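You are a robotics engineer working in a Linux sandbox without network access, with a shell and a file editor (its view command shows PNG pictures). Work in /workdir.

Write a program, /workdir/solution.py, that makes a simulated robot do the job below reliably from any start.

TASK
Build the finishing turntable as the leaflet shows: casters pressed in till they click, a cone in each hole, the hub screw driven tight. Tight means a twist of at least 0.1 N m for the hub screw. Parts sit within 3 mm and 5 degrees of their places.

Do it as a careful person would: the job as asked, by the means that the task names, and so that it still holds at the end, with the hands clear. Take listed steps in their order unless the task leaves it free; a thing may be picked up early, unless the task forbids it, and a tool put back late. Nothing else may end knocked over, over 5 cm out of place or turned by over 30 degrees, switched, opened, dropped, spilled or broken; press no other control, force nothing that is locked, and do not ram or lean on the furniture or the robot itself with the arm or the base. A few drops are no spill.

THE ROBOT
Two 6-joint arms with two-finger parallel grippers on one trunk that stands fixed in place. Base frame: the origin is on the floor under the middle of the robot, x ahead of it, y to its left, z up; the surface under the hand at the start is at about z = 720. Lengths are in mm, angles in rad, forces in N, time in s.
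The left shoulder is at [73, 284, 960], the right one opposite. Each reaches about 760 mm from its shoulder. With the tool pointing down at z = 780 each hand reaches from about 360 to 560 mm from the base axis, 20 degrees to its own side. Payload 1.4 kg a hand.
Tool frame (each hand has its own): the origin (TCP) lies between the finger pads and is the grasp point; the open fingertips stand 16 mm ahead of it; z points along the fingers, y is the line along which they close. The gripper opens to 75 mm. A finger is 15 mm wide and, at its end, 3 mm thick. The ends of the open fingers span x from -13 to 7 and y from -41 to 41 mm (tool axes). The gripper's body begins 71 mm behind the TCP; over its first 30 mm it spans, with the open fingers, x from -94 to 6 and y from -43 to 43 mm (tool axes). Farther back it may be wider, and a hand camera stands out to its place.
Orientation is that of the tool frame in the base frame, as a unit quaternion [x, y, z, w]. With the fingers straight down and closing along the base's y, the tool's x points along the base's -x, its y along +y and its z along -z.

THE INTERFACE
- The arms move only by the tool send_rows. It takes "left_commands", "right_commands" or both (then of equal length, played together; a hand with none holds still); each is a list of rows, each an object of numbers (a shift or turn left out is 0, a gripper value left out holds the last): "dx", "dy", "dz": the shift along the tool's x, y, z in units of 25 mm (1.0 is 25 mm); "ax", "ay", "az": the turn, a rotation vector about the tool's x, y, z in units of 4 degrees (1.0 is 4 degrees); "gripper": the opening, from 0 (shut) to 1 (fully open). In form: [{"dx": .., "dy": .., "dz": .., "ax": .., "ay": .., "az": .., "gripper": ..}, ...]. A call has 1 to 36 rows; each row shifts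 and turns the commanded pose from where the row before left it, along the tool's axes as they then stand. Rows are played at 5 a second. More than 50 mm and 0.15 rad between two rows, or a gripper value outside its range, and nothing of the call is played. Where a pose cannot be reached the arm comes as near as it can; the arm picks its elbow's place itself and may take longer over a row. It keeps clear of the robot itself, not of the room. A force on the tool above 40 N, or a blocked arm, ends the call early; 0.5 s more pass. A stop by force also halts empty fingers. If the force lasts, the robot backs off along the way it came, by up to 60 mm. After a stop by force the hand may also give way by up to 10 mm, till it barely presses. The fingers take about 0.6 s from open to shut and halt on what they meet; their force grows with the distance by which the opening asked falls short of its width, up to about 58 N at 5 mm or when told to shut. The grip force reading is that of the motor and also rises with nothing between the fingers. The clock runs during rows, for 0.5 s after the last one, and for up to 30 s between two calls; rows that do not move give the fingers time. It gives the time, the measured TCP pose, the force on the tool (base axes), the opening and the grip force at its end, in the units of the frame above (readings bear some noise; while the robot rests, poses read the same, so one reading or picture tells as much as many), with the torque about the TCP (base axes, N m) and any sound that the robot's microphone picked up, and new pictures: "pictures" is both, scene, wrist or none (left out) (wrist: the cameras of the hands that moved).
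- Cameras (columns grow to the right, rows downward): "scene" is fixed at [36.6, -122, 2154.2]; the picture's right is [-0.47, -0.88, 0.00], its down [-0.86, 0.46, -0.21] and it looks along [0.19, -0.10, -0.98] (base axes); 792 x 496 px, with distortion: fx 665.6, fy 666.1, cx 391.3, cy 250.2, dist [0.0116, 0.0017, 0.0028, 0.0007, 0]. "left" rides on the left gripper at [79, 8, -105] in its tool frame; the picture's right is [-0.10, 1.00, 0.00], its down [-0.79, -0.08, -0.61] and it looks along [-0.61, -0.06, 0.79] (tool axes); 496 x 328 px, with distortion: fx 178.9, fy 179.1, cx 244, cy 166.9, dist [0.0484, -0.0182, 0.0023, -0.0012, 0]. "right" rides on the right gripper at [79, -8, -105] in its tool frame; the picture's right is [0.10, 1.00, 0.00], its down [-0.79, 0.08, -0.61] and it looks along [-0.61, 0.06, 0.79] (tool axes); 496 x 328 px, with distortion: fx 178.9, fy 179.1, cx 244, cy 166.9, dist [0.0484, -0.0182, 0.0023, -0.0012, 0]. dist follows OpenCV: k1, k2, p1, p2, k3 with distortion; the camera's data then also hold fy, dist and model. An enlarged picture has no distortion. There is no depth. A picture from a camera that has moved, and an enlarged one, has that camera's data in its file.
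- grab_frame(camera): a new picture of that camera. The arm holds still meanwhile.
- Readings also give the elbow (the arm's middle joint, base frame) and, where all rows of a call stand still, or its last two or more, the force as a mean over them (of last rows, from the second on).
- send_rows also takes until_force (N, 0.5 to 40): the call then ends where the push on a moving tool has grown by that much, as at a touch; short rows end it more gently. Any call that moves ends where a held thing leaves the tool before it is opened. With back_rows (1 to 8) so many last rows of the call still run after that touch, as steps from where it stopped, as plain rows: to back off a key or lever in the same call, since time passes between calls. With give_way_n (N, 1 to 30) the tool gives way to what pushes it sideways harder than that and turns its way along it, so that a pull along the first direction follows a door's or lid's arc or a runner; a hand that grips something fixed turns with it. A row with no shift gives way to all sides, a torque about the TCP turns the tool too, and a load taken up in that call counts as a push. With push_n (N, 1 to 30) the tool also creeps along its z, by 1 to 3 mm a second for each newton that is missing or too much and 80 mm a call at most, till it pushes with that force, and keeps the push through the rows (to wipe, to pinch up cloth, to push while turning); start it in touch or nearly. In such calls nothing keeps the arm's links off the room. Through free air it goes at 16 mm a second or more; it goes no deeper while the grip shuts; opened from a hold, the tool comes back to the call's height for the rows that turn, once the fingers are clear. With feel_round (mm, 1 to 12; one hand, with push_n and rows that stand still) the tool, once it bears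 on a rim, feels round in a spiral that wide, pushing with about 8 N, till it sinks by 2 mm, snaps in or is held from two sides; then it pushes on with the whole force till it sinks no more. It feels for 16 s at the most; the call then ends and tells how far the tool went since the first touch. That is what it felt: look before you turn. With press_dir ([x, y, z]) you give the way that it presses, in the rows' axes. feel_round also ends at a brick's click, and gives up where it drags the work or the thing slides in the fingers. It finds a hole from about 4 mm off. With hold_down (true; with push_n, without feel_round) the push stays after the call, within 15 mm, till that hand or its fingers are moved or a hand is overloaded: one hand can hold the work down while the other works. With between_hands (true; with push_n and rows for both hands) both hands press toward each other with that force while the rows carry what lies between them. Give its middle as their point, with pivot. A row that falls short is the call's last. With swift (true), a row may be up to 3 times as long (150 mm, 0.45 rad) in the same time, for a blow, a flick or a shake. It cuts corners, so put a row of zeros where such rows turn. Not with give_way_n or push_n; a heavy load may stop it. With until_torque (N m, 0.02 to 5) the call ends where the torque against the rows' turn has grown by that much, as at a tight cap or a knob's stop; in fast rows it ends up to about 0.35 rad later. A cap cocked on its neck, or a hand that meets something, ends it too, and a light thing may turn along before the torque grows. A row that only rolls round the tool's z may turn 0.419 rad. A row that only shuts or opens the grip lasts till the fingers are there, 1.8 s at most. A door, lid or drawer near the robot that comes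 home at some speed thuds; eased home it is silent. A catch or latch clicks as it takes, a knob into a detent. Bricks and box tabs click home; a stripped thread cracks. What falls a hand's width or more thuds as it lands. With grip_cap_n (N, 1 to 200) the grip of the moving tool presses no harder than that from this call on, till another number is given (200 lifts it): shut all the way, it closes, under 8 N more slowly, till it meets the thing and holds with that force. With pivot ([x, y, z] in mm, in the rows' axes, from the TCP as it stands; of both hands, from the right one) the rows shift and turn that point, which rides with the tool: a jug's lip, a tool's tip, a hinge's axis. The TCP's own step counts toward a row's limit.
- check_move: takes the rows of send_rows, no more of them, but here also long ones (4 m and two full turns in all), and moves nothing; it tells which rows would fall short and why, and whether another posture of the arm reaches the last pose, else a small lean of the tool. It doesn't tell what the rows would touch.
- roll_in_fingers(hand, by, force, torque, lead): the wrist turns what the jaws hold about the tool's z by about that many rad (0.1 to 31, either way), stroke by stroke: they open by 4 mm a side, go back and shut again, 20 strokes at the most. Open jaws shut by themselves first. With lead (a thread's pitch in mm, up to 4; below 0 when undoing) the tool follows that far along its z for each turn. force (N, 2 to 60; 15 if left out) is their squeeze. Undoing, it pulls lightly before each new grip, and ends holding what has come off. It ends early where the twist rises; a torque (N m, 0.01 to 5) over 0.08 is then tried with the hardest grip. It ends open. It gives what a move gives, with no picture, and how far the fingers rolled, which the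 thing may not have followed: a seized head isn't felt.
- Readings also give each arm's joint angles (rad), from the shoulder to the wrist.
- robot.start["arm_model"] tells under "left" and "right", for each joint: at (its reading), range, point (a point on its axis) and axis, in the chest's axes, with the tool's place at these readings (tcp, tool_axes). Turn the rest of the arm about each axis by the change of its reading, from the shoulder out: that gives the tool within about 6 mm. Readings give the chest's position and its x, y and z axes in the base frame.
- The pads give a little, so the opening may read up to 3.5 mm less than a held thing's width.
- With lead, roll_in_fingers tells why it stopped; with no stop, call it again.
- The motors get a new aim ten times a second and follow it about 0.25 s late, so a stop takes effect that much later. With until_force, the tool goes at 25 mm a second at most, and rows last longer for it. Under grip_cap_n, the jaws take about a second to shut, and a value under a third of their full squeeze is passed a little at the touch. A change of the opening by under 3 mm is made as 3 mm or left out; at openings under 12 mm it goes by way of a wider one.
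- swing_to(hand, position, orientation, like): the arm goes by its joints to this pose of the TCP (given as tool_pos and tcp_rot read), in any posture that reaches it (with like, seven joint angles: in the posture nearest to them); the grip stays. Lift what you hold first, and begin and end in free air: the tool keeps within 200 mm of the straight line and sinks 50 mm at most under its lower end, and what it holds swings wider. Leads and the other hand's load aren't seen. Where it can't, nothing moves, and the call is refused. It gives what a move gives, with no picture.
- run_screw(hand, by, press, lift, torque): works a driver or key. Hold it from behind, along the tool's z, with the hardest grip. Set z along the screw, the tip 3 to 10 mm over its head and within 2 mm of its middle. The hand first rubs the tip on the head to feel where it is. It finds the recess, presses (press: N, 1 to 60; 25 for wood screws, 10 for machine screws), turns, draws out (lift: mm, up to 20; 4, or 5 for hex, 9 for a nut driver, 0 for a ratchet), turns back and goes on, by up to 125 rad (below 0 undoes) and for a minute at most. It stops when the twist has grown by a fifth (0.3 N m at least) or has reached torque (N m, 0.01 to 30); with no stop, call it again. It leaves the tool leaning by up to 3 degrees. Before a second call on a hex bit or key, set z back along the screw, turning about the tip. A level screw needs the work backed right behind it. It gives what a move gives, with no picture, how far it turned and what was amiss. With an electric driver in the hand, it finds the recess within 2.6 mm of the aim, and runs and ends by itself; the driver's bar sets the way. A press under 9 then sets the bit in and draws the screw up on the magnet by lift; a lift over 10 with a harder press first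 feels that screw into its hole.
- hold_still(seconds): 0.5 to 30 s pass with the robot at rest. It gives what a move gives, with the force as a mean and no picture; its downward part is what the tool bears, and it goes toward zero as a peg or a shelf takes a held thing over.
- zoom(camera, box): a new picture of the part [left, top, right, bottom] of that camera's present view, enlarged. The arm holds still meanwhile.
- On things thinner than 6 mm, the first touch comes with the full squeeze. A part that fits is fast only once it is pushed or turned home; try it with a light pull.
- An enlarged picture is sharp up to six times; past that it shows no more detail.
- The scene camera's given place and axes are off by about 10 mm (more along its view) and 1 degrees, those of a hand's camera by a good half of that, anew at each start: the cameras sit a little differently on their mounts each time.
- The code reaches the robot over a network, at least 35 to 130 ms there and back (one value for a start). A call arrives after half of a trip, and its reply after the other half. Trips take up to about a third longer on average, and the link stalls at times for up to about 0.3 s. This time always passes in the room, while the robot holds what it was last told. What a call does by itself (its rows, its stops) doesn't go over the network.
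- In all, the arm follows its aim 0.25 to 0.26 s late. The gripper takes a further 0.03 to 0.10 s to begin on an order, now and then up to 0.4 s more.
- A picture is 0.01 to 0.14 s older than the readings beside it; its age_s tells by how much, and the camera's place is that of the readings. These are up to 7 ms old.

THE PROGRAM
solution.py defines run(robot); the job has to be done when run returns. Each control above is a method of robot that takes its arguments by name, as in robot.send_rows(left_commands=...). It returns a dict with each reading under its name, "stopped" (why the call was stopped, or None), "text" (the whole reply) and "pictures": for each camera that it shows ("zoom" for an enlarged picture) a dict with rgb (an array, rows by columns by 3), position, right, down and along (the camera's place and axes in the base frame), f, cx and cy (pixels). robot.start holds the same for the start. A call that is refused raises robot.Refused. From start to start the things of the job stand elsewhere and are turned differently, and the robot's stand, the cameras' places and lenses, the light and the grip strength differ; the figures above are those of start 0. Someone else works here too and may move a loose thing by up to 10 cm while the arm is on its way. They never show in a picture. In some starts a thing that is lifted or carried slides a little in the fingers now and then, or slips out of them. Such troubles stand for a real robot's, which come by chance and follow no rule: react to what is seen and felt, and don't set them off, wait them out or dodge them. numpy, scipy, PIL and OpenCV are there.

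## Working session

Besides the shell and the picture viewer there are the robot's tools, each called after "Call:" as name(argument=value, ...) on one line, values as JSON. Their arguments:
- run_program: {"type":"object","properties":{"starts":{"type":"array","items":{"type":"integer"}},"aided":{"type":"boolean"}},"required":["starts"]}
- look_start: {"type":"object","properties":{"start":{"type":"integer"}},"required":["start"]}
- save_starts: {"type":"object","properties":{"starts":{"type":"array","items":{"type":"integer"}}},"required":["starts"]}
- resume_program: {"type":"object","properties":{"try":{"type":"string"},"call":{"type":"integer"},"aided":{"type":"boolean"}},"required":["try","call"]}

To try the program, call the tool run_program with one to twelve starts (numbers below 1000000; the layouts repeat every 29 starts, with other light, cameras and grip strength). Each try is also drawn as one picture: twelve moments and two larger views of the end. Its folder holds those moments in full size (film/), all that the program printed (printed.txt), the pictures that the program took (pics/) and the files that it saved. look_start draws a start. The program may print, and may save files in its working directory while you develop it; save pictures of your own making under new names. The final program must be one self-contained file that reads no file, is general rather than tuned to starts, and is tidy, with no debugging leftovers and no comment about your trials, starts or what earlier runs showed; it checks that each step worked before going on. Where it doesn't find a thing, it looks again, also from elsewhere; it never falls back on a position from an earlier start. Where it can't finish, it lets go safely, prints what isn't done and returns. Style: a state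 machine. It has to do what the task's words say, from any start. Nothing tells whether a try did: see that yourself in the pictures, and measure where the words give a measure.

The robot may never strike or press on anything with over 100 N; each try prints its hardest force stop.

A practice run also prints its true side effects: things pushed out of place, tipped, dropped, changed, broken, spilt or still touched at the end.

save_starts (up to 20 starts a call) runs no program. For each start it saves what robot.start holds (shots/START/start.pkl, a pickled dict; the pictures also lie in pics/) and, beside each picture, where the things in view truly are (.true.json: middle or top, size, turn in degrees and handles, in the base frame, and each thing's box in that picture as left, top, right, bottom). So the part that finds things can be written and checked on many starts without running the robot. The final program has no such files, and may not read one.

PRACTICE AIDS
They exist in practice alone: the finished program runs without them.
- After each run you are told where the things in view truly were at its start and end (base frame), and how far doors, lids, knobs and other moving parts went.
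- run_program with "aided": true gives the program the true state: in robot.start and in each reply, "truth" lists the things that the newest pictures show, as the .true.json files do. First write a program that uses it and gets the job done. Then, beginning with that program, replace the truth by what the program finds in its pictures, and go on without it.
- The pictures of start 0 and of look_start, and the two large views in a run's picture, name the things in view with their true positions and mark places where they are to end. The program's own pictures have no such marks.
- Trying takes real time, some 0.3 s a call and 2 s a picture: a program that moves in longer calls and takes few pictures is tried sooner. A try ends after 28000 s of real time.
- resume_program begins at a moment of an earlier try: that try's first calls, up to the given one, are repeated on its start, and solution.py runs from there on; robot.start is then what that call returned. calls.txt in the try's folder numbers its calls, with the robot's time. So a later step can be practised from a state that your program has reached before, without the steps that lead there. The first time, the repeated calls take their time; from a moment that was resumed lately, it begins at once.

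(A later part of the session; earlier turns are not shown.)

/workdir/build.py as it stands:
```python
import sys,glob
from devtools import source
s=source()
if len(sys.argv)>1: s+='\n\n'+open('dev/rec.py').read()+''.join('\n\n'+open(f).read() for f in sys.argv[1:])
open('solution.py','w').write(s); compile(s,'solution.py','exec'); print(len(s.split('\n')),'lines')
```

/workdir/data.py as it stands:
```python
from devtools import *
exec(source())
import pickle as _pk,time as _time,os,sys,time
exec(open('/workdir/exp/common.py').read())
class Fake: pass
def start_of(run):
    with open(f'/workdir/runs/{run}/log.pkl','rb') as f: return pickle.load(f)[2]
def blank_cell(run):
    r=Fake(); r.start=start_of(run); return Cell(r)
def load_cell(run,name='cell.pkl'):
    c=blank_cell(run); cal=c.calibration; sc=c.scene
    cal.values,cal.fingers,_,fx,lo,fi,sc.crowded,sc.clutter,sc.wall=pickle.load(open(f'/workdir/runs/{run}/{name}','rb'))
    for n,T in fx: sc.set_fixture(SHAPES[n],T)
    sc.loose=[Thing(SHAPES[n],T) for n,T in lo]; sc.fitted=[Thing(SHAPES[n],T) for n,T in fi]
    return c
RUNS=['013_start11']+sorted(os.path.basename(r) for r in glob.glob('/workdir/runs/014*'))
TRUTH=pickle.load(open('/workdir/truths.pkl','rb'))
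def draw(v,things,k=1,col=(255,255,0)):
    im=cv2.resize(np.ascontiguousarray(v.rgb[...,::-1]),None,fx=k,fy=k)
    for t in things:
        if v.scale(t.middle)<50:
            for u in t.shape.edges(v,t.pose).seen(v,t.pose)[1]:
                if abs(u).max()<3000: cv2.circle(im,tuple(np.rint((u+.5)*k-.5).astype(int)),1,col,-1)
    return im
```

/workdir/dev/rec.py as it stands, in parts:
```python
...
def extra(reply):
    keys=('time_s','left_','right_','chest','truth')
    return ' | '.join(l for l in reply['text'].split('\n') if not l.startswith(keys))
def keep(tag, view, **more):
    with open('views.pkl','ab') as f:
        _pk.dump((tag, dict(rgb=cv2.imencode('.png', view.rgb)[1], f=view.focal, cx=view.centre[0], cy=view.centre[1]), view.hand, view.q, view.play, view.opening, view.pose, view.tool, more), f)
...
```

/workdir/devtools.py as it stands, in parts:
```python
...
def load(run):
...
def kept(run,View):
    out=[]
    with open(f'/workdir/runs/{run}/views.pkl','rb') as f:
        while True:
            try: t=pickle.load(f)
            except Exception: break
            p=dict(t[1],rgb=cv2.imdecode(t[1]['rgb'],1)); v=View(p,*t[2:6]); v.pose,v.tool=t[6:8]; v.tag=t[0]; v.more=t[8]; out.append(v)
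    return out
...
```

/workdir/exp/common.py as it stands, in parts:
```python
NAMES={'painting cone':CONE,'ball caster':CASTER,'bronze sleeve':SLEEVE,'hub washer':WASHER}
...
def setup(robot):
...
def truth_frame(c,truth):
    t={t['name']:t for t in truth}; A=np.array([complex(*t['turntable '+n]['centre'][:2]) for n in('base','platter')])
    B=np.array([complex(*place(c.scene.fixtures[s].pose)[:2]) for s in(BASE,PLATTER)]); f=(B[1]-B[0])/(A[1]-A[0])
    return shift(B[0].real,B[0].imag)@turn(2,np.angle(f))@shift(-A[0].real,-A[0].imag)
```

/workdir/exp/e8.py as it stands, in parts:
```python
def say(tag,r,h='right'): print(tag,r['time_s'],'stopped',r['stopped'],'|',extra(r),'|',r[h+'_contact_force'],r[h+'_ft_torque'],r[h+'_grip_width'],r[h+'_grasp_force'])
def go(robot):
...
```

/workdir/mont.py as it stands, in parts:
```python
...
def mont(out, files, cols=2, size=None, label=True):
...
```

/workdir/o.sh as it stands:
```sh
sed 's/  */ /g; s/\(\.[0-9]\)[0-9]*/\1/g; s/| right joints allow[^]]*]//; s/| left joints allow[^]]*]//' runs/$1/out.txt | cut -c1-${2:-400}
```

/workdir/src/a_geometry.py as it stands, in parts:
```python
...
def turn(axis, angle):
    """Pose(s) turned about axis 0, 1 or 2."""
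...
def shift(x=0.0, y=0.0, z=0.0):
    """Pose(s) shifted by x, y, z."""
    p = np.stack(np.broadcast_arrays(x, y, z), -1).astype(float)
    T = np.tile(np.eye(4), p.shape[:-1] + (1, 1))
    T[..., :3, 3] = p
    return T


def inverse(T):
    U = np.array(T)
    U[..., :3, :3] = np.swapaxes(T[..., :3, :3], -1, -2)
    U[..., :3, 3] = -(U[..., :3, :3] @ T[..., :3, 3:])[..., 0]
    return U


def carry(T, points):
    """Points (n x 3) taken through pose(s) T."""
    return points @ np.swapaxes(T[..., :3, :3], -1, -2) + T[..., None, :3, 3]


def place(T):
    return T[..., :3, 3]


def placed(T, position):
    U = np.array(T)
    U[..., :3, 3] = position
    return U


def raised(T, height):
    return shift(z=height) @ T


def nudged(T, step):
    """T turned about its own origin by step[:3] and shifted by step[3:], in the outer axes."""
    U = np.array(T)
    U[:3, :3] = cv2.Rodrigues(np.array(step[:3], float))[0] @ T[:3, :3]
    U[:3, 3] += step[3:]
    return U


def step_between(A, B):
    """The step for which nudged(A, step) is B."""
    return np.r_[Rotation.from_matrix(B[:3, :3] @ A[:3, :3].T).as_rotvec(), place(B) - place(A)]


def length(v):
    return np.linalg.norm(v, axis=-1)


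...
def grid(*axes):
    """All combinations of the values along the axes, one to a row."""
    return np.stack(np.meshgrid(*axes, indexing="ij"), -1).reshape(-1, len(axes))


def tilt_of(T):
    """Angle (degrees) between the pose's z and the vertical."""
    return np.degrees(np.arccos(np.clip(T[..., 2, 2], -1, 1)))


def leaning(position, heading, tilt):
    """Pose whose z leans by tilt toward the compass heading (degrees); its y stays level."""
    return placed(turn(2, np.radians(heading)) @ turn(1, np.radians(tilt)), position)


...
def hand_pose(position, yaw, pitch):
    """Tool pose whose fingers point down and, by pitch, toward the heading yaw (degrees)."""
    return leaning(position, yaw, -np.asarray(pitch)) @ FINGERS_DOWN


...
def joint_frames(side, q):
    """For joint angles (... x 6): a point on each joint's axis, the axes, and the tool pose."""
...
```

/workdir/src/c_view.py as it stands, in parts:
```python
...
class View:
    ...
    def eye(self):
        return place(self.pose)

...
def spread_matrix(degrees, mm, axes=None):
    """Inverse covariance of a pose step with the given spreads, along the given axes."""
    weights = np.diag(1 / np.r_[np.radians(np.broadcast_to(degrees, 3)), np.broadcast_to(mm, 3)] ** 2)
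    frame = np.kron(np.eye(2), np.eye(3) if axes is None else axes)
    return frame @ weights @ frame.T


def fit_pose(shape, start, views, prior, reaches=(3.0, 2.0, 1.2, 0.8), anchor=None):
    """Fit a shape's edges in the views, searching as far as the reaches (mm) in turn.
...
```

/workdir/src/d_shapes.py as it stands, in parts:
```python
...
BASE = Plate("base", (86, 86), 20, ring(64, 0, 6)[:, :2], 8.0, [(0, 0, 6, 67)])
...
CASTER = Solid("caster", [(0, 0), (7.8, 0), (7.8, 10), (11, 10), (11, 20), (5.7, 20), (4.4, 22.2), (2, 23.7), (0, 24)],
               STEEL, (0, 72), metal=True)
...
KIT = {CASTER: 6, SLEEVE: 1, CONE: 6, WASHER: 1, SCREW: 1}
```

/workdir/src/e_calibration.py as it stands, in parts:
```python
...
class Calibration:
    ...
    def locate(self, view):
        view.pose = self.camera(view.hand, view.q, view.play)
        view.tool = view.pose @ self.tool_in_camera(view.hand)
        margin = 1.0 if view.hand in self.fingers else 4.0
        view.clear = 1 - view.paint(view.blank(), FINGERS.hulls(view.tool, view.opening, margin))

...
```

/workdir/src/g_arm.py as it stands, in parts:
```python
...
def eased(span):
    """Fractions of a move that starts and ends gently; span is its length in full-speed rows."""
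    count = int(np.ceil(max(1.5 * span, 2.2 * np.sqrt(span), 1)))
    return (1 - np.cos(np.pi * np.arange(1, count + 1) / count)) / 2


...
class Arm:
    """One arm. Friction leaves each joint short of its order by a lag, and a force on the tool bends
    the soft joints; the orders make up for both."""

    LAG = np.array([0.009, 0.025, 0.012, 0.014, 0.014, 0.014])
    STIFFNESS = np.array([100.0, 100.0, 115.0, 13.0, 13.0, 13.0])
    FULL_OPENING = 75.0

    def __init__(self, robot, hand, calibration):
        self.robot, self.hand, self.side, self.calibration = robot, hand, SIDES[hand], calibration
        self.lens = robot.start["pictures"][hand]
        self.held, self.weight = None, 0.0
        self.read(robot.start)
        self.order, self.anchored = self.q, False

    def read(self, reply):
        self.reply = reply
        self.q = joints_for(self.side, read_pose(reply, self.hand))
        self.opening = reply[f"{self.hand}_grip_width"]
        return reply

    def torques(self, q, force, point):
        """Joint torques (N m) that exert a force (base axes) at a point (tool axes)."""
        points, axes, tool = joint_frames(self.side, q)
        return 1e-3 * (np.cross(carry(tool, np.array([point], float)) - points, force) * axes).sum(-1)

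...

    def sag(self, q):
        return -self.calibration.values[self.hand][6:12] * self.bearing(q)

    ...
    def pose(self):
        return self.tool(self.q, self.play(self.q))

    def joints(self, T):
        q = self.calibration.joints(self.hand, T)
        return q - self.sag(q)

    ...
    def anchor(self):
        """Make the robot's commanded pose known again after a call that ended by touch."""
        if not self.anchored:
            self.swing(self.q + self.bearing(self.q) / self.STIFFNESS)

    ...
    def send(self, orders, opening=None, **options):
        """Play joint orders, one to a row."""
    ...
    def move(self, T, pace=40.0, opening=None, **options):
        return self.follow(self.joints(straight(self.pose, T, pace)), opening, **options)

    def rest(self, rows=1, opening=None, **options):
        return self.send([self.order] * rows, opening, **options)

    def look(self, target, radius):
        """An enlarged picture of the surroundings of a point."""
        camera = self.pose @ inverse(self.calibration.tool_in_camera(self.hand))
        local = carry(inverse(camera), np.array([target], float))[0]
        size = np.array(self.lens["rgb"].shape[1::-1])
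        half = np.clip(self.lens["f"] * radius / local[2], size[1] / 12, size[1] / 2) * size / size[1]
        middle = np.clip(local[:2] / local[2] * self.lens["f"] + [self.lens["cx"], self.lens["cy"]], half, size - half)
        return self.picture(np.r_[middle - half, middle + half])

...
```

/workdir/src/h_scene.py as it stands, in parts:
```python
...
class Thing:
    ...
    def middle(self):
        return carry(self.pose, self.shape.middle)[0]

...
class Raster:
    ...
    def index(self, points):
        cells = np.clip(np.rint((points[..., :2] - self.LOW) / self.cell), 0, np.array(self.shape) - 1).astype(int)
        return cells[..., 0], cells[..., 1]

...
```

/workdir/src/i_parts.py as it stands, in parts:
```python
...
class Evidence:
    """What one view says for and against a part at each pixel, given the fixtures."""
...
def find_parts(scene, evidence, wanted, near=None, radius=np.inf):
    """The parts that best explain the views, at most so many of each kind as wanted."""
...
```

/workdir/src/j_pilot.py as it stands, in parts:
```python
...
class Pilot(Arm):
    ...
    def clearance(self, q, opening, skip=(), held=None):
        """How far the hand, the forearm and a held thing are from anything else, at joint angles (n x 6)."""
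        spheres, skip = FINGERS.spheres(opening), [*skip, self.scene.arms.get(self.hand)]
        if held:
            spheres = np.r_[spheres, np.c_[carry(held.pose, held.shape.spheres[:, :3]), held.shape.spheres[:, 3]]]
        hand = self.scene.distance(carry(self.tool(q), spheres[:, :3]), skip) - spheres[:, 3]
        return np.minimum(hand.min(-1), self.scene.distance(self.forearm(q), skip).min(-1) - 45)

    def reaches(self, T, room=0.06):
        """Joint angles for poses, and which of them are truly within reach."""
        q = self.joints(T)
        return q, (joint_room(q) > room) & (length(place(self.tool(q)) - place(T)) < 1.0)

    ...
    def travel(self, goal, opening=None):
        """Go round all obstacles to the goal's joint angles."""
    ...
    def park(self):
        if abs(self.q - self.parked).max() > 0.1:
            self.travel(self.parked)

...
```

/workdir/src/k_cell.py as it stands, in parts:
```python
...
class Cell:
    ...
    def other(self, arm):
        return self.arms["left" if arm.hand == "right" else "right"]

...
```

View /workdir/view/a.png

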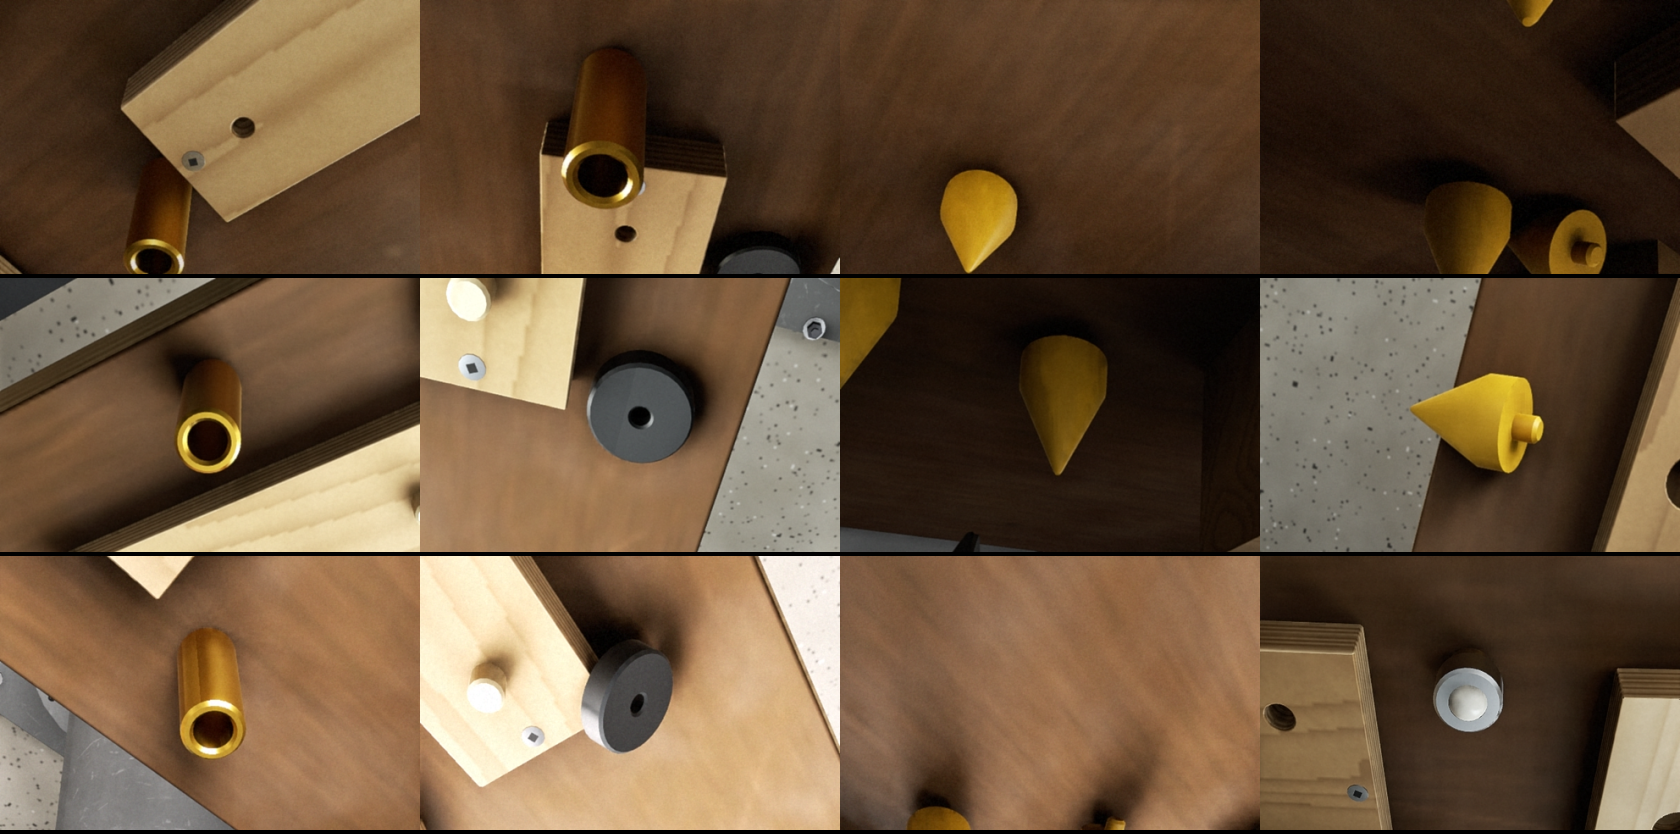

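```bash
cd /workdir && python - <<'E'
import re
p='src/g_arm.py'; s=open(p).read()
old=s[s.index('    def torques(self, q, force, point):'):s.index('    def sag(self, q):')]
new='''    def jacobian(self, q, point):
        """How a point (tool axes) turns and shifts with each joint, one joint to a row."""
        points, axes, tool = joint_frames(self.side, q)
        return np.concatenate([axes, np.cross(axes, carry(tool, np.array([point], float)) - points)], -1)

    def torques(self, q, force, point):
        """Joint torques (N m) that exert a force (base axes) at a point (tool axes)."""
        return 1e-3 * self.jacobian(q, point)[..., 3:] @ force

    def bearing(self, q):
        """Joint torques that bear the held thing."""
        return self.torques(q, [0, 0, self.weight], self.held.middle if self.held else (0, 0, 0))

'''
s=s.replace(old,new)
s=s.replace('''    def look(self, target, radius):''','''    def relax(self):
        """Take the strain out of the joints where they stand."""
        self.anchor()
        self.send([self.q + self.bearing(self.q) / self.STIFFNESS] * 2)

    def settle(self, T, point=(0, 0, 0), tolerance=0.6, rounds=6):
        """Bring a point of the tool to its place in the pose T by small moves of few joints; gives the miss."""
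        for left in range(rounds, -1, -1):
            miss = step_between(self.pose @ shift(*point), T @ shift(*point)) * self.CARE
            if length(miss) < tolerance or not left:
                return length(miss)
            J = self.jacobian(self.q, point) * self.CARE
            options = self.JOINT_SETS[:, :, None] * J
            steps = miss @ np.linalg.pinv(options, 1e-6)
            bearing = self.bearing(self.q) / self.STIFFNESS
            gap, lag = self.order - self.q - bearing, self.LAG + 0.2 * abs(bearing)
            taut = gap * np.sign(steps) > 0.55 * lag
            scatter = self.JOINT_SETS * length(J) * np.where(taut, 0.001, 0.0025)
            best = (length(steps @ J - miss) ** 2 + length(scatter) ** 2).argmin()
            order = np.where(taut[best], self.order, self.q + bearing + 0.85 * lag * np.sign(steps[best])) + steps[best]
            self.send([np.where(self.JOINT_SETS[best], order, self.order)] * 3)

    def press(self, force, point, seconds=1.0):
        """Push with a force (base axes) at a point of the tool that already bears on something."""
        strain = self.torques(self.q, np.array(force, float), point) / self.STIFFNESS
        return self.send(self.order + np.outer(np.r_[eased(5 * seconds / 1.5), 1], strain))

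    def look(self, target, radius):''')
s=s.replace('''    FULL_OPENING = 75.0
''','''    FULL_OPENING = 75.0
    CARE, JOINT_SETS = np.array([20, 20, 12, 1, 1, 0.6]), grid(*[[0, 1]] * 6)[1:]
''')
open(p,'w').write(s)
E
cat > exp/e10.py <<'E'
def truth_parts(c):
    import os
    n=int(os.getcwd().split('start')[-1])%29
    tr=_pk.load(open('/workdir/truths.pkl','rb'))[n]; F=truth_frame(c,tr); sc=c.scene
    for t in tr:
        if t['name'] in NAMES:
            s=NAMES[t['name']]; p=carry(F,np.array([t['centre']]))[0]
            sc.loose.append(Thing(s,leaning(p,t['yaw'],t['tilt'])@shift(z=-s.height/2)))
def grip_pose(h,phi=0):
    return shift(-1,0,11)@inverse(hand_pose([0,0,0],0,phi))@shift(z=-h)
def best_yaw(a,P,G,opening,skip,extra=0):
    T=placed(np.eye(4),place(P))@turn(2,np.radians(np.arange(-180,180,15)))@inverse(G); q,ok=a.reaches(T); ok&=a.reaches(raised(T,45))[1]
    cl=a.clearance(q,opening,skip); cost=np.where(ok,abs(q[:,5])*2-np.minimum(cl,8),99); k=cost.argmin(); return T[k],cost[k],cl[k]
def refit(c,v,shape,P,prior):
    w=copy.copy(v); c.calibration.locate(w); return fit_pose(shape,P,[w],prior,(2.5,1.5,1.0,.6))
def rep(a,tag):
    print(' ',tag,'t',a.robot.t,'tcp',place(a.pose),'F',a.reply[a.hand+'_contact_force'],'open',a.opening,extra(a.reply))
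def pick(c,a,th,h,width,G=None,T=None):
    sc=c.scene; G=grip_pose(h) if G is None else G
    if T is None: T=best_yaw(a,th.pose,G,width+14,[th])[0]
    a.travel(a.joints(raised(T,40)),width+14); v=a.look(th.middle,40); keep('hover',v)
    if th.shape in KIT:
        ps=find_parts(sc,[Evidence(v,sc)],{th.shape:1},th.middle,30)
        if not ps: print('not seen'); return False
        P=ps[0].pose
    else: P=refit(c,a.look(th.middle,110),th.shape,th.pose,spread_matrix((1,1,10),4)).pose
    print('seen',th.shape.name,place(P)-place(th.pose),tilt_of(P).round(1)); T=placed(T,place(T)+place(P)-place(th.pose)); th.pose=P
    a.move(raised(T,3),20); m=a.settle(T,(0,0,11),0.8); rep(a,f'at part miss {m:.1f}')
    r=30 if th.shape in KIT else 110
    v=a.look(th.middle,r); keep('open',v); f=refit(c,v,th.shape,th.pose,spread_matrix((1,1,10),1.5)); print('  open fit',place(inverse(v.tool)@f.pose),f.support)
    a.rest(3,0); rep(a,'closed'); H=inverse(a.pose)@f.pose; H[1,3]=0; a.held=Thing(th.shape,H)
    if th in sc.loose: sc.loose.remove(th)
    else: a.weight=2.0; sc.fixtures.pop(th.shape)
    a.move(raised(a.pose,40),25); in_hand(c,a,r,'held'); return True
def in_hand(c,a,r,tag):
    H=a.held; v=a.look(carry(a.pose,H.middle[None])[0],r); keep(tag,v,held=H.pose)
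    f=refit(c,v,H.shape,v.tool@H.pose,spread_matrix((1,2,10),(1.5,.7,1),v.tool[:3,:3])); H.pose=inverse(v.tool)@f.pose
    print('  in hand',place(H.pose),np.degrees(H.pose[:2,2]),round(f.support,2)); return v
def aim(c,a,plate,local,G,width,above=4,r=32):
    "hover the held part's origin over a point of a plate; returns tool pose at which origin is at the point"
    sc=c.scene; B=sc.fixtures[plate]; P=carry(B.pose,np.array([local],float))[0]
    T=best_yaw(a,shift(*P),G,width+8,[])[0]; a.travel(a.joints(raised(T,25)))
    v=a.look(B.middle,130); keep('wide',v); f=fit_pose(plate,B.pose,[v],spread_matrix((.5,.5,10),(6,6,3)),(6,3,1.5,1))
    print('  plate',step_between(B.pose,f.pose)[3:],round(f.support,2),round(f.in_sight,2)); B.pose=f.pose
    for k in range(2):
        P=carry(B.pose,np.array([local],float))[0]; H=a.held.pose; W=a.pose@H
        T=placed(nudged(W,np.r_[np.cross(W[:3,2],B.pose[:3,2]),0,0,0]),P)@inverse(H)
        if k==0: a.move(raised(T,above+1),15)
        m=a.settle(raised(T,above),place(H),0.5); rep(a,f'hover miss {m:.2f}')
        if k==0:
            in_hand(c,a,r,'over'); v=a.look(B.middle,130); f=fit_pose(plate,B.pose,[v],spread_matrix((.5,.5,3),2),(2,1.5,1,.6))
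            print('  plate',step_between(B.pose,f.pose)[3:],round(f.support,2),round(f.in_sight,2)); B.pose=f.pose
    return T,P
def where(a,P,tag): print('   ',tag,place(a.pose@a.held.pose)-P,'F',a.reply[a.hand+'_contact_force'],extra(a.reply))
def go(robot):
    c=setup(robot); truth_parts(c); sc=c.scene; B=sc.fixtures[BASE]; G=grip_pose(17)
    for i in range(6):
        hole=carry(B.pose,BASE.hole(i)[None])[0]; opts=[]
        for a in c.arms.values():
            for th in sc.loose:
                if th.shape is CASTER and tilt_of(th.pose)<5:
                    opts.append((best_yaw(a,th.pose,G,36,[th])[1]+best_yaw(a,shift(*hole),G,30,[])[1],len(opts),a,th))
        if not opts or min(opts)[0]>50: print('none for',i); continue
        _,_,a,th=min(opts); c.other(a).park(); print('=== caster',i,a.hand)
        if not pick(c,a,th,17,22): sc.loose.remove(th); continue
        T,P=aim(c,a,BASE,BASE.hole(i),G,22); where(a,P,'hover')
        for tries in range(3):
            a.move(raised(T,-10),6); a.rest(1); where(a,P,'down')
            if place(a.pose@a.held.pose)[2]-P[2]<-2.5: break
            keep('miss',a.look(P,30)); a.move(raised(T,4),10); T=shift(*[(-1,0),(2,0),(0,0)][tries])@T; a.settle(raised(T,3),place(a.held.pose),.5); where(a,P,'again')
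        for k in range(4):
            a.press([0,0,-8],place(a.held.pose),0.6); where(a,P,f'press {8*k+8}')
            if 'click' in a.reply['text'] or not a.anchored: break
        a.relax(); where(a,P,'relaxed'); a.rest(2,34); a.held=None; keep('let go',a.look(P,30)); a.move(raised(a.pose,40),25)
        sc.fitted.append(Thing(CASTER,shift(*P-[0,0,10])))
    for a in c.arms.values(): a.park()
E
python build.py exp/common.py exp/e10.py
```

```text
1736 lines
```

Call:
run_program(starts=[0,11,17], aided=true)

```text
start 0: the program ran to its end; ended at 495 s after 393 calls; force stops 19, the hardest at 53 N; side effects: none; picture: runs/015_start0/film.png
truly, at the start (base frame, mm): turntable base middle [307.0, -278.0, 753.0], turned -97.0 degrees; bronze sleeve middle [296.0, -105.0, 743.0], turned -159.0 degrees; turntable platter middle [468.0, 76.0, 734.0], turned 76.0 degrees; hub washer middle [234.0, -39.0, 724.0], turned 177.0 degrees; painting cone middle [497.0, -128.0, 743.0], turned -64.0 degrees; painting cone middle [590.0, -493.0, 730.0], turned 121.0 degrees; painting cone middle [595.0, -528.0, 743.0], turned 140.0 degrees; painting cone middle [568.0, -197.0, 743.0], turned 105.0 degrees; painting cone middle [507.0, -596.0, 743.0], turned 40.0 degrees; painting cone middle [340.0, -625.0, 743.0], turned 41.0 degrees; ball caster middle [307.0, -571.0, 732.0], turned -16.0 degrees; ball caster middle [412.0, -153.0, 732.0], turned 96.0 degrees; ball caster middle [458.0, -255.0, 732.0], turned 107.0 degrees; ball caster middle [445.0, -327.0, 732.0], turned 103.0 degrees; ball caster middle [499.0, -281.0, 732.0], turned 5.0 degrees; ball caster middle [227.0, -523.0, 732.0], turned -143.0 degrees
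truly, at the end (base frame, mm): turntable base middle [316.0, -260.0, 753.0], turned -104.0 degrees; bronze sleeve middle [296.0, -105.0, 743.0], turned -159.0 degrees; turntable platter middle [468.0, 76.0, 734.0], turned 76.0 degrees; hub washer middle [234.0, -39.0, 724.0], turned 177.0 degrees; painting cone middle [497.0, -128.0, 743.0], turned -64.0 degrees; painting cone middle [590.0, -493.0, 730.0], turned 121.0 degrees; painting cone middle [595.0, -528.0, 743.0], turned 140.0 degrees; painting cone middle [568.0, -197.0, 743.0], turned 105.0 degrees; painting cone middle [507.0, -596.0, 743.0], turned 40.0 degrees; painting cone middle [340.0, -625.0, 743.0], turned 41.0 degrees; ball caster middle [312.0, -325.0, 753.0], turned 19.0 degrees; ball caster middle [415.0, -159.0, 732.0], turned 96.0 degrees; ball caster middle [251.0, -242.0, 753.0], turned 152.0 degrees; ball caster middle [359.0, -303.0, 748.0], turned 94.0 degrees; ball caster middle [329.0, -213.0, 753.0], turned 18.0 degrees; ball caster middle [243.0, -308.0, 753.0], turned 6.0 degrees

start 11: the program ran to its end; ended at 273 s after 191 calls; force stops 0; side effects: none; picture: runs/015_start11/film.png
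truly, at the start (base frame, mm): turntable base middle [518.0, 102.0, 753.0], turned -179.0 degrees; bronze sleeve middle [250.0, 181.0, 743.0], turned -91.0 degrees; turntable platter middle [438.0, 353.0, 734.0], turned -50.0 degrees; hub washer middle [254.0, 380.0, 735.0], turned -127.0 degrees; painting cone middle [307.0, 84.0, 743.0], turned -165.0 degrees; painting cone middle [390.0, 113.0, 743.0], turned 27.0 degrees; painting cone middle [381.0, -5.0, 743.0], turned -177.0 degrees; painting cone middle [406.0, -326.0, 743.0], turned 118.0 degrees; painting cone middle [492.0, -261.0, 743.0], turned -24.0 degrees; painting cone middle [396.0, -144.0, 743.0], turned -22.0 degrees; ball caster middle [438.0, -33.0, 732.0], turned -40.0 degrees; ball caster middle [343.0, -289.0, 732.0], turned -66.0 degrees; ball caster middle [363.0, 181.0, 732.0], turned -22.0 degrees; ball caster middle [241.0, 37.0, 732.0], turned -123.0 degrees; ball caster middle [571.0, -247.0, 732.0], turned -123.0 degrees; ball caster middle [247.0, -297.0, 732.0], turned 132.0 degrees
truly, at the end (base frame, mm): turntable base middle [518.0, 102.0, 753.0], turned -179.0 degrees; bronze sleeve middle [250.0, 181.0, 743.0], turned -91.0 degrees; turntable platter middle [438.0, 353.0, 734.0], turned -50.0 degrees; hub washer middle [254.0, 380.0, 735.0], turned -127.0 degrees; painting cone middle [307.0, 84.0, 743.0], turned -165.0 degrees; painting cone middle [390.0, 113.0, 743.0], turned 27.0 degrees; painting cone middle [381.0, -5.0, 743.0], turned -177.0 degrees; painting cone middle [406.0, -326.0, 743.0], turned 118.0 degrees; painting cone middle [492.0, -261.0, 743.0], turned -24.0 degrees; painting cone middle [396.0, -144.0, 743.0], turned -22.0 degrees; ball caster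 middle [488.0, 155.0, 748.0], turned 44.0 degrees; ball caster middle [343.0, -289.0, 732.0], turned -66.0 degrees; ball caster middle [549.0, 155.0, 748.0], turned -69.0 degrees; ball caster middle [454.0, 101.0, 743.0], turned -79.0 degrees; ball caster middle [571.0, -247.0, 732.0], turned -123.0 degrees; ball caster middle [247.0, -297.0, 732.0], turned 132.0 degrees

start 17: the program ran to its end; ended at 424 s after 305 calls; force stops 0; side effects: none; picture: runs/015_start17/film.png
truly, at the start (base frame, mm): turntable base middle [440.0, -305.0, 753.0], turned -88.0 degrees; bronze sleeve middle [226.0, -106.0, 743.0], turned -77.0 degrees; turntable platter middle [483.0, -27.0, 734.0], turned -111.0 degrees; hub washer middle [236.0, -18.0, 724.0], turned -32.0 degrees; painting cone middle [637.0, -608.0, 743.0], turned -16.0 degrees; painting cone middle [211.0, -555.0, 730.0], turned -82.0 degrees; painting cone middle [612.0, -672.0, 743.0], turned -37.0 degrees; painting cone middle [346.0, -679.0, 743.0], turned 176.0 degrees; painting cone middle [427.0, -691.0, 743.0], turned -29.0 degrees; painting cone middle [305.0, -433.0, 743.0], turned 91.0 degrees; ball caster middle [519.0, -452.0, 732.0], turned 90.0 degrees; ball caster middle [303.0, -239.0, 732.0], turned 15.0 degrees; ball caster middle [275.0, -669.0, 732.0], turned -130.0 degrees; ball caster middle [258.0, -381.0, 732.0], turned -157.0 degrees; ball caster middle [390.0, -606.0, 732.0], turned 92.0 degrees; ball caster middle [380.0, -435.0, 732.0], turned -162.0 degrees
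truly, at the end (base frame, mm): turntable base middle [440.0, -305.0, 753.0], turned -88.0 degrees; bronze sleeve middle [226.0, -106.0, 743.0], turned -77.0 degrees; turntable platter middle [483.0, -27.0, 734.0], turned -111.0 degrees; hub washer middle [236.0, -18.0, 724.0], turned -32.0 degrees; painting cone middle [637.0, -608.0, 743.0], turned -16.0 degrees; painting cone middle [211.0, -555.0, 730.0], turned -82.0 degrees; painting cone middle [612.0, -672.0, 743.0], turned -37.0 degrees; painting cone middle [346.0, -679.0, 743.0], turned 176.0 degrees; painting cone middle [427.0, -691.0, 743.0], turned -29.0 degrees; painting cone middle [305.0, -433.0, 743.0], turned 91.0 degrees; ball caster middle [389.0, -340.0, 748.0], turned -16.0 degrees; ball caster middle [437.0, -241.0, 744.0], turned 0.0 degrees; ball caster middle [494.0, -272.0, 744.0], turned -77.0 degrees; ball caster middle [383.0, -275.0, 743.0], turned -99.0 degrees; ball caster middle [445.0, -370.0, 748.0], turned 123.0 degrees; ball caster middle [499.0, -335.0, 748.0], turned -142.0 degrees
```

```bash
cd /workdir && sh o.sh 015_start17 200 | head -75
```

```text
swept 37.0 4.6 ['base', 'platter', 'caster tray', 'cone tray', 'driver block', 'driver']
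calibrated 93.4 16.7 [l0l1r2r3r0r1l0l2l0l0l0r0r0r0r0] [0.1 0.1 0.0] [0.1 0.4 0.5] wall -855.0 7
=== caster 0 right
seen caster [ 1.6 -0.2 -0.9] 0.2
 at part miss 0.8 t 117.3 tcp [ 387.8 -607.7 747.1] F [2.4, -1.1, -1.3] open 36.0 right joints allow a turn about the tool's z of: [2.0, -2.0]
 open fit [-0.7 0.8 28.1] 0.6
 closed t 119.0 tcp [ 387.8 -607.9 747.3] F [1.5, -1.0, 0.3] open 20.5 right joints allow a turn about the tool's z of: [2.0, -2.0]
 in hand [-1.5 0.2 28.7] [1.4 0.6 ] 0.5
 plate [-0.3 0.2 0.1] 0.9 0.7
 hover miss 0.4 t 129.5 tcp [ 440.2 -371.1 773.4 ] F [-2.7, 0.5, 0.0] open 20.5 right joints allow a turn about the tool's z of: [2.0, -2.0]
 in hand [-1.9 0.2 29.6] [1.3 0.4] 0.5
 plate [-0.2 -0.5 0.4] 0.8 0.7
 hover miss 1.4 t 137.2 tcp [ 441.1 -371.9 775.5] F [-3.3, 1.1, -0.3] open 20.5 right joints allow a turn about the tool's z of: [2.0, -2.0]
 hover [ 1.2 -0.3 4.9] F [-3.3, 1.1, -0.3] right joints allow a turn about the tool's z of: [2.0, -2.0]
 down [-1.0 0.1 -2.9] F [0.9, -0.7, 6.2] right joints allow a turn about the tool's z of: [2.0, -2.0]
 press 8 [-0.9 0.2 -3.7] F [1.4, 0.0, 13.2] right joints allow a turn about the tool's z of: [2.0, -2.0]
 press 16 [-1.1 0.0 -4.2] F [0.1, -1.9, 18.5] right joints allow a turn about the tool's z of: [2.0, -2.0]
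 press 24 [ 5.8 -1.1 -12.3] F [1.2, -0.2, 23.8] right joints allow a turn about the tool's z of: [2.0, -2.0]
 press 32 [ 5.2 -0.9 -13.1] F [0.2, -1.6, 28.0] right joints allow a turn about the tool's z of: [2.0, -2.0]
 relaxed [ 6.3 -1.0 -10.0] F [-0.6, 1.1, 1.8] right joints allow a turn about the tool's z of: [2.0, -2.0]
=== caster 1 right
seen caster [ 0.2 -0.5 -0.8] 0.0
 at part miss 0.7 t 160.8 tcp [ 377.5 -436.9 746.2] F [1.9, -1.2, -1.2] open 34.3 right joints allow a turn about the tool's z of: [2.0, -2.0]
 open fit [-1.3 1.6 27.4] 0.5
 closed t 162.4 tcp [ 377.1 -436.9 746.3] F [2.8, -1.1, 0.9] open 20.5 right joints allow a turn about the tool's z of: [2.0, -2.0]
 in hand [-1.4 0.5 28.3] [-0.6 -0.6] 0.4
 plate [ 0.4 1.0 -0. ] 0.8 0.5
 hover miss 0.7 t 176.3 tcp [ 494.4 -336.6 771.9] F [3.7, -0.3, -1.7] open 20.5 right joints allow a turn about the tool's z of: [1.9, -2.0]
 in hand [-2.3 0.4 28.7] [ 0.8 -0.6 ] 0.5
 plate [-0.1 -0.3 -0.3] 0.8 0.5
 hover miss 1.0 t 184.1 tcp [ 492.9 -336.2 774.5 ] F [0.4, -0.2, -1.2] open 20.5 right joints allow a turn about the tool's z of: [1.9, -2.0]
 hover [-0.2 0.2 5.3] F [0.4, -0.2, -1.2] right joints allow a turn about the tool's z of: [1.9, -2.0]
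 down [-2.9 0.3 -2.5] F [-4.9, -0.2, 3.3] right joints allow a turn about the tool's z of: [1.9, -2.0]
 press 8 [-3.0 -0. -3.1] F [-4.0, 1.5, 10.4] right joints allow a turn about the tool's z of: [1.9, -2.0]
 press 16 [-3.1 0.3 -3.6] F [-0.5, 0.5, 16.1] right joints allow a turn about the tool's z of: [1.9, -2.0]
 press 24 [-3.1 0.0 -4.5] F [-0.5, 1.0, 22.7] right joints allow a turn about the tool's z of: [1.9, -2.0]
 press 32 [-2.5 -0.1 -5.8] F [-1.0, 1.1, 27.6] right joints allow a turn about the tool's z of: [1.9, -2.0]
 relaxed [-1.8 0.7 -2.8] F [1.8, -0.2, 2.2] right joints allow a turn about the tool's z of: [1.9, -2.0]
=== caster 2 right
seen caster [ 1.3 -0.8 -0.7] 0.1
 at part miss 2.9 t 213.7 tcp [ 271.1 -667.7 743.4] F [1.7, -2.9, -1.4] open 34.6 right joints allow a turn about the tool's z of: [2.0, -1.9]
 open fit [-4.4 1.5 25.1] 0.5
 closed t 215.3 tcp [ 271.5 -667.9 743.8] F [1.7, -2.2, -0.5] open 20.5 right joints allow a turn about the tool's z of: [2.0, -1.9]
 in hand [-4.5 0.0 25.6] [1.3 0.4] 0.4
 plate [0.1 0.1 0.4] 0.7 0.6
 hover miss 1.0 t 232.4 tcp [ 491.1 -273.4 769.1] F [-2.5, 0.4, 0.0] open 20.5 right joints allow a turn about the tool's z of: [2.0, -2.0]
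 in hand [-5.1 0.2 26.0] [1.4 0.0] 0.5
 plate [-0.0 -0.4 -0.1] 0.6 0.5
 hover miss 0.7 t 240.1 tcp [ 490.5 -274.0 771.3] F [-3.0, -0.5, 0.3] open 20.5 right joints allow a turn about the tool's z of: [2.0, -2.0]
 hover [ 0.5 -0.1 4.4] F [-3.0, -0.5, 0.3] right joints allow a turn about the tool's z of: [2.0, -2.0]
 down [ 1.0 0.6 -8.9] F [2.0, -0.5, 3.8] right joints allow a turn about the tool's z of: [2.0, -2.0]
 press 8 [ 1.0 0.6 -9.8] F [0.4, -0.9, 9.4] right joints allow a turn about the tool's z of: [2.0, -2.0]
 press 16 [ 0.9 0.4 -10.5] F [-0.1, -0.9, 16.6] right joints allow a turn about the tool's z of: [2.0, -2.0]
 press 24 [ 0.7 0.8 -11.3] F [0.7, 0.1, 22.1] right joints allow a turn about the tool's z of: [2.0, -2.0]
 press 32 [ -1.7 0.8 -13. ] F [-0.4, -1.6, 27.1] right joints allow a turn about the tool's z of: [2.0, -2.0]
 relaxed [ 0.8 0.9 -8.9 ] F [0.1, 0.3, 3.5] right joints allow a turn about the tool's z of: [2.0, -2.0]
=== caster 3 right
seen caster [ 0.0 0.5 -0.7] 0.1
 at part miss 0.6 t 261.7 tcp [ 302.7 -239.5 746.4] F [-0.7, 0.7, 2.3] open 36.6 right joints allow a turn about the tool's z of: [2.2, -2.0]
 open fit [-0.5 -0.2 27.4] 0.5
 closed t 263.3 tcp [ 302.5 -239.7 746.3] F [-0.7, 0.6, 0.7] open 20.5 right joints allow a turn about the tool's z of: [2.2, -2.0]
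 in hand [-1.3 0.2 27.8] [ 1.7 -0. ] 0.5
 plate [-0.1 -0.3 -0.0] 0.7 0.7
 hover miss 0.1 t 271.3 tcp [ 437.5 -243.5 771.9] F [-2.7, 0.2, 0.9] open 20.5 right joints allow a turn about the tool's z of: [1.9, -2.0]
 in hand [-1.5 0.3 28.6] [1.3 0.0] 0.5
 plate [ 0.1 -0.2 0.1] 0.6 0.6
 hover miss 1.5 t 279.0 tcp [ 438.9 -243.6 773.8] F [-2.2, 0.2, 1.1] open 20.5 right joints allow a turn about the tool's z of: [1.9, -2.0]
 hover [1.4 0.0 4.9] F [-2.2, 0.2, 1.1] right joints allow a turn about the tool's z of: [1.9, -2.0]
 down [ 0.6 1.2 -9.7] F [0.7, 0.5, 0.6] right joints allow a turn about the tool's z of: [1.9, -2.0]
 press 8 [ 0.9 1.5 -11.4] F [-0.4, -0.8, 10.0] right joints allow a turn about the tool's z of: [1.9, -2.0]
 press 16 [ 0.7 1.5 -11.9] F [-0.1, -1.6, 14.4] right joints allow a turn about the tool's z of: [1.9, -2.0]
 press 24 [ 0.5 1.0 -12.4] F [0.3, -1.5, 20.8] right joints allow a turn about the tool's z of: [1.9, -2.0]
 press 32 [ 0.5 0.9 -12.9] F [-0.8, -1.2, 27.6] right joints allow a turn about the tool's z of: [1.9, -2.0]
 relaxed [ 0.9 1.8 -10.6] F [2.0, -0.8, 4.2] right joints allow a turn about the tool's z of: [1.9, -2.0]
=== caster 4 right
```

```bash
cd /workdir && sh o.sh 015_start0 260 | head -42; sh o.sh 015_start11 200 | tail -6
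```

```text
swept 35.0 6.8 ['base', 'caster tray', 'cone tray', 'platter', 'hub tray', 'driver block', 'driver']
calibrated 92.5 17.6 [l0r1r0r2r3r2r3r0r1l0l1l2l0l1l0l1l2r0r1r0r0r0] [0.0 0.1 0.0] [0.3 0.3 0.5] wall -779.0 7
=== caster 0 right
seen caster [ 1.6 0.0 -0.3] 0.1
 at part miss 0.5 t 108.3 tcp [ 303.8 -576.1 747.0] F [-0.4, -0.1, 0.6] open 35.7 right joints allow a turn about the tool's z of: [2.0, -2.0]
 open fit [-0.6 -0.2 27.6] 0.5
 closed t 109.8 tcp [ 303.6 -575.7 746.8] F [-0.5, -1.2, 2.6] open 20.3 right joints allow a turn about the tool's z of: [2.0, -2.0]
 in hand [-1.9 0.2 27.6] [2.3 0.3] 0.5
 plate [0.1 0.3 0.2] 0.9 0.8
 hover miss 0.4 t 121.0 tcp [ 297.0 -347.0 772.8] F [-0.5, -0.6, -1.6] open 20.3 right joints allow a turn about the tool's z of: [2.2, -2.0]
 in hand [-2.0 0.3 28.0] [2.2 0.4] 0.4
 plate [-0.3 0.1 -0.4] 0.9 0.7
 hover miss 1.0 t 128.2 tcp [ 296.4 -346.7 771.4] F [-2.1, -1.2, 0.9] open 20.3 right joints allow a turn about the tool's z of: [2.2, -1.9]
 hover [-0.7 0.4 3.5] F [-2.1, -1.2, 0.9] right joints allow a turn about the tool's z of: [2.2, -1.9]
 down [-2.9 0.3 -1.4] F [0.4, 0.7, 13.0] right joints allow a turn about the tool's z of: [2.2, -1.9]
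 again [-1.3 -0.1 2.8 ] F [-1.8, 0.2, -0.3] right joints allow a turn about the tool's z of: [2.2, -1.9]
 down [-1.9 0.3 -1.4 ] F [1.4, 1.0, 12.8] right joints allow a turn about the tool's z of: [2.2, -1.9]
 again [1. 0.0 3.5] F [1.7, 0.2, -1.8] right joints allow a turn about the tool's z of: [2.2, -2.0]
 down [-0.7 0.4 -1.7] F [-1.5, 1.3, 12.1] right joints allow a turn about the tool's z of: [2.2, -1.9]
 again [0.7 0.0 2.5] F [1.5, -0.5, -0.7] right joints allow a turn about the tool's z of: [2.2, -2.0]
 press 8 [ 8.5 -1.3 1.0] F [1.0, 0.0, -0.5] right joints allow a turn about the tool's z of: [2.2, -2.0]
 press 16 [15.6 -2.6 0.2] F [1.2, 0.6, 1.7] right joints allow a turn about the tool's z of: [2.2, -2.0]
 press 24 [15.6 -2.6 -0.6] F [0.6, 0.3, 7.7] right joints allow a turn about the tool's z of: [2.2, -2.0]
 press 32 [15.5 -2.6 -1.0] F [2.0, -0.6, 15.6] right joints allow a turn about the tool's z of: [2.2, -2.0]
 relaxed [15.4 -1.6 -0.4] F [1.0, 0.6, 3.3] right joints allow a turn about the tool's z of: [2.2, -2.0]
=== caster 1 right
seen caster [ 0.8 0.8 -0.8] 0.0
 at part miss 1.4 t 173.9 tcp [ 442.7 -333.5 745.0] F [1.7, 0.6, -1.3] open 34.4 right joints allow a turn about the tool's z of: [2.0, -2.0]
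 open fit [-2.1 -0.2 26.8] 0.5
 closed t 175.5 tcp [ 442.8 -333.7 745.2] F [1.0, 1.1, 1.2] open 20.3 right joints allow a turn about the tool's z of: [2.0, -2.0]
 in hand [-3.2 0.3 26.9 ] [2.1 0.4] 0.4
 plate [ 1.4 -0.2 0.5] 0.9 0.7
 hover miss 0.4 t 186.2 tcp [ 355.5 -322.8 771.8] F [0.3, 0.6, -1.5] open 20.3 right joints allow a turn about the tool's z of: [2.0, -2.0]
 in hand [-3.2 0.4 27.1] [1.9 0.3] 0.5
 plate [-1.5 -0.0 -0. ] 0.9 0.6
 hover miss 0.6 t 193.4 tcp [ 354.1 -323.2 771.1] F [-1.9, -0.2, 0.5] open 20.3 right joints allow a turn about the tool's z of: [2.0, -2.0]
 hover [-0.4 -0.1 3.5] F [-1.9, -0.2, 0.5] right joints allow a turn about the tool's z of: [2.0, -2.0]
 down [-1.9 -0.0 -2.2 ] F [0.9, -1.1, 10.6] right joints allow a turn about the tool's z of: [2.0, -2.0]
 again [-0.8 0.2 3.2] F [2.8, -0.1, -1.2] right joints allow a turn about the tool's z of: [2.0, -2.0]
 down [-0.5 1.0 -2.2] F [-0.9, 2.0, 10.7] right joints allow a turn about the tool's z of: [2.0, -2.0]
 again [1.1 0.1 3.4 ] F [-3.5, 0.9, -0.2] right joints allow a turn about the tool's z of: [2.0, -2.0]
 down [ 0.6 0.9 -2.3] F [2.5, 0.6, 11.7] right joints allow a turn about the tool's z of: [2.0, -2.0]
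 press 16 [ 1.6 -1.1 -13.0] F [-3.8, 1.1, 13.5] left joints allow a turn about the tool's z of: [2.0, -2.0]
 press 24 [ 1.1 -1.5 -14.7] F [-3.3, 1.9, 19.5] left joints allow a turn about the tool's z of: [2.0, -2.0]
 press 32 [ 0.8 -1.1 -15.8] F [-2.7, 1.9, 26.1] left joints allow a turn about the tool's z of: [2.0, -2.0]
 relaxed [ 0.8 -1.5 -11.0] F [-1.2, 0.1, 3.1] left joints allow a turn about the tool's z of: [2.0, -2.0]
none for 4
none for 5
```

```bash
cd /workdir && python - <<'E'
from data import *
import re
for run in ('015_start17','015_start11','015_start0'):
    seen={}
    for i,(n,k,r) in enumerate(load(run)):
        if isinstance(r,dict) and n!='start':
            for l in r['text'].split('\n'):
                if not l.startswith(('time_s','left_','right_','chest','truth')) and 'joints allow' not in l: seen.setdefault(re.sub(r'[-\d.]+','#',l)[:150],[]).append(i)
    print(run,{k:v[:8] for k,v in seen.items()})
ims=[]
for run in ('015_start17','015_start0'):
  V=[v for v in kept(run,View) if v.tag in('over','miss','let go','held')]
  for v in V[:6]:
    im=draw(v,[Thing(CASTER,v.tool@v.more['held'])] if v.tag=='over' else []); cv2.putText(im,v.tag,(4,14),0,.5,(0,255,255)); ims.append(im)
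mont('view/a.png',ims[:12],3,(496,328))
E
```

```text
015_start17 {'# times; it has an f, cx and cy of its own': [4, 5, 7, 8, 10, 11, 13, 14], 'heard: snap': [239]}
015_start11 {'# times; it has an f, cx and cy of its own': [4, 5, 7, 8, 10, 11, 13, 14], 'heard: snap': [188]}
015_start0 {'# times; it has an f, cx and cy of its own': [4, 5, 7, 8, 10, 11, 13, 14], 'stops so far: #, the hardest at # N': [194, 195, 196, 197, 198, 199, 200, 201], 'stopped in row # (right hand): the force on the tool passed its limit at # N (the readings are from after the stop); the commanded pose is now the mea': [194, 195, 196, 197, 198, 199, 201, 205]}
```

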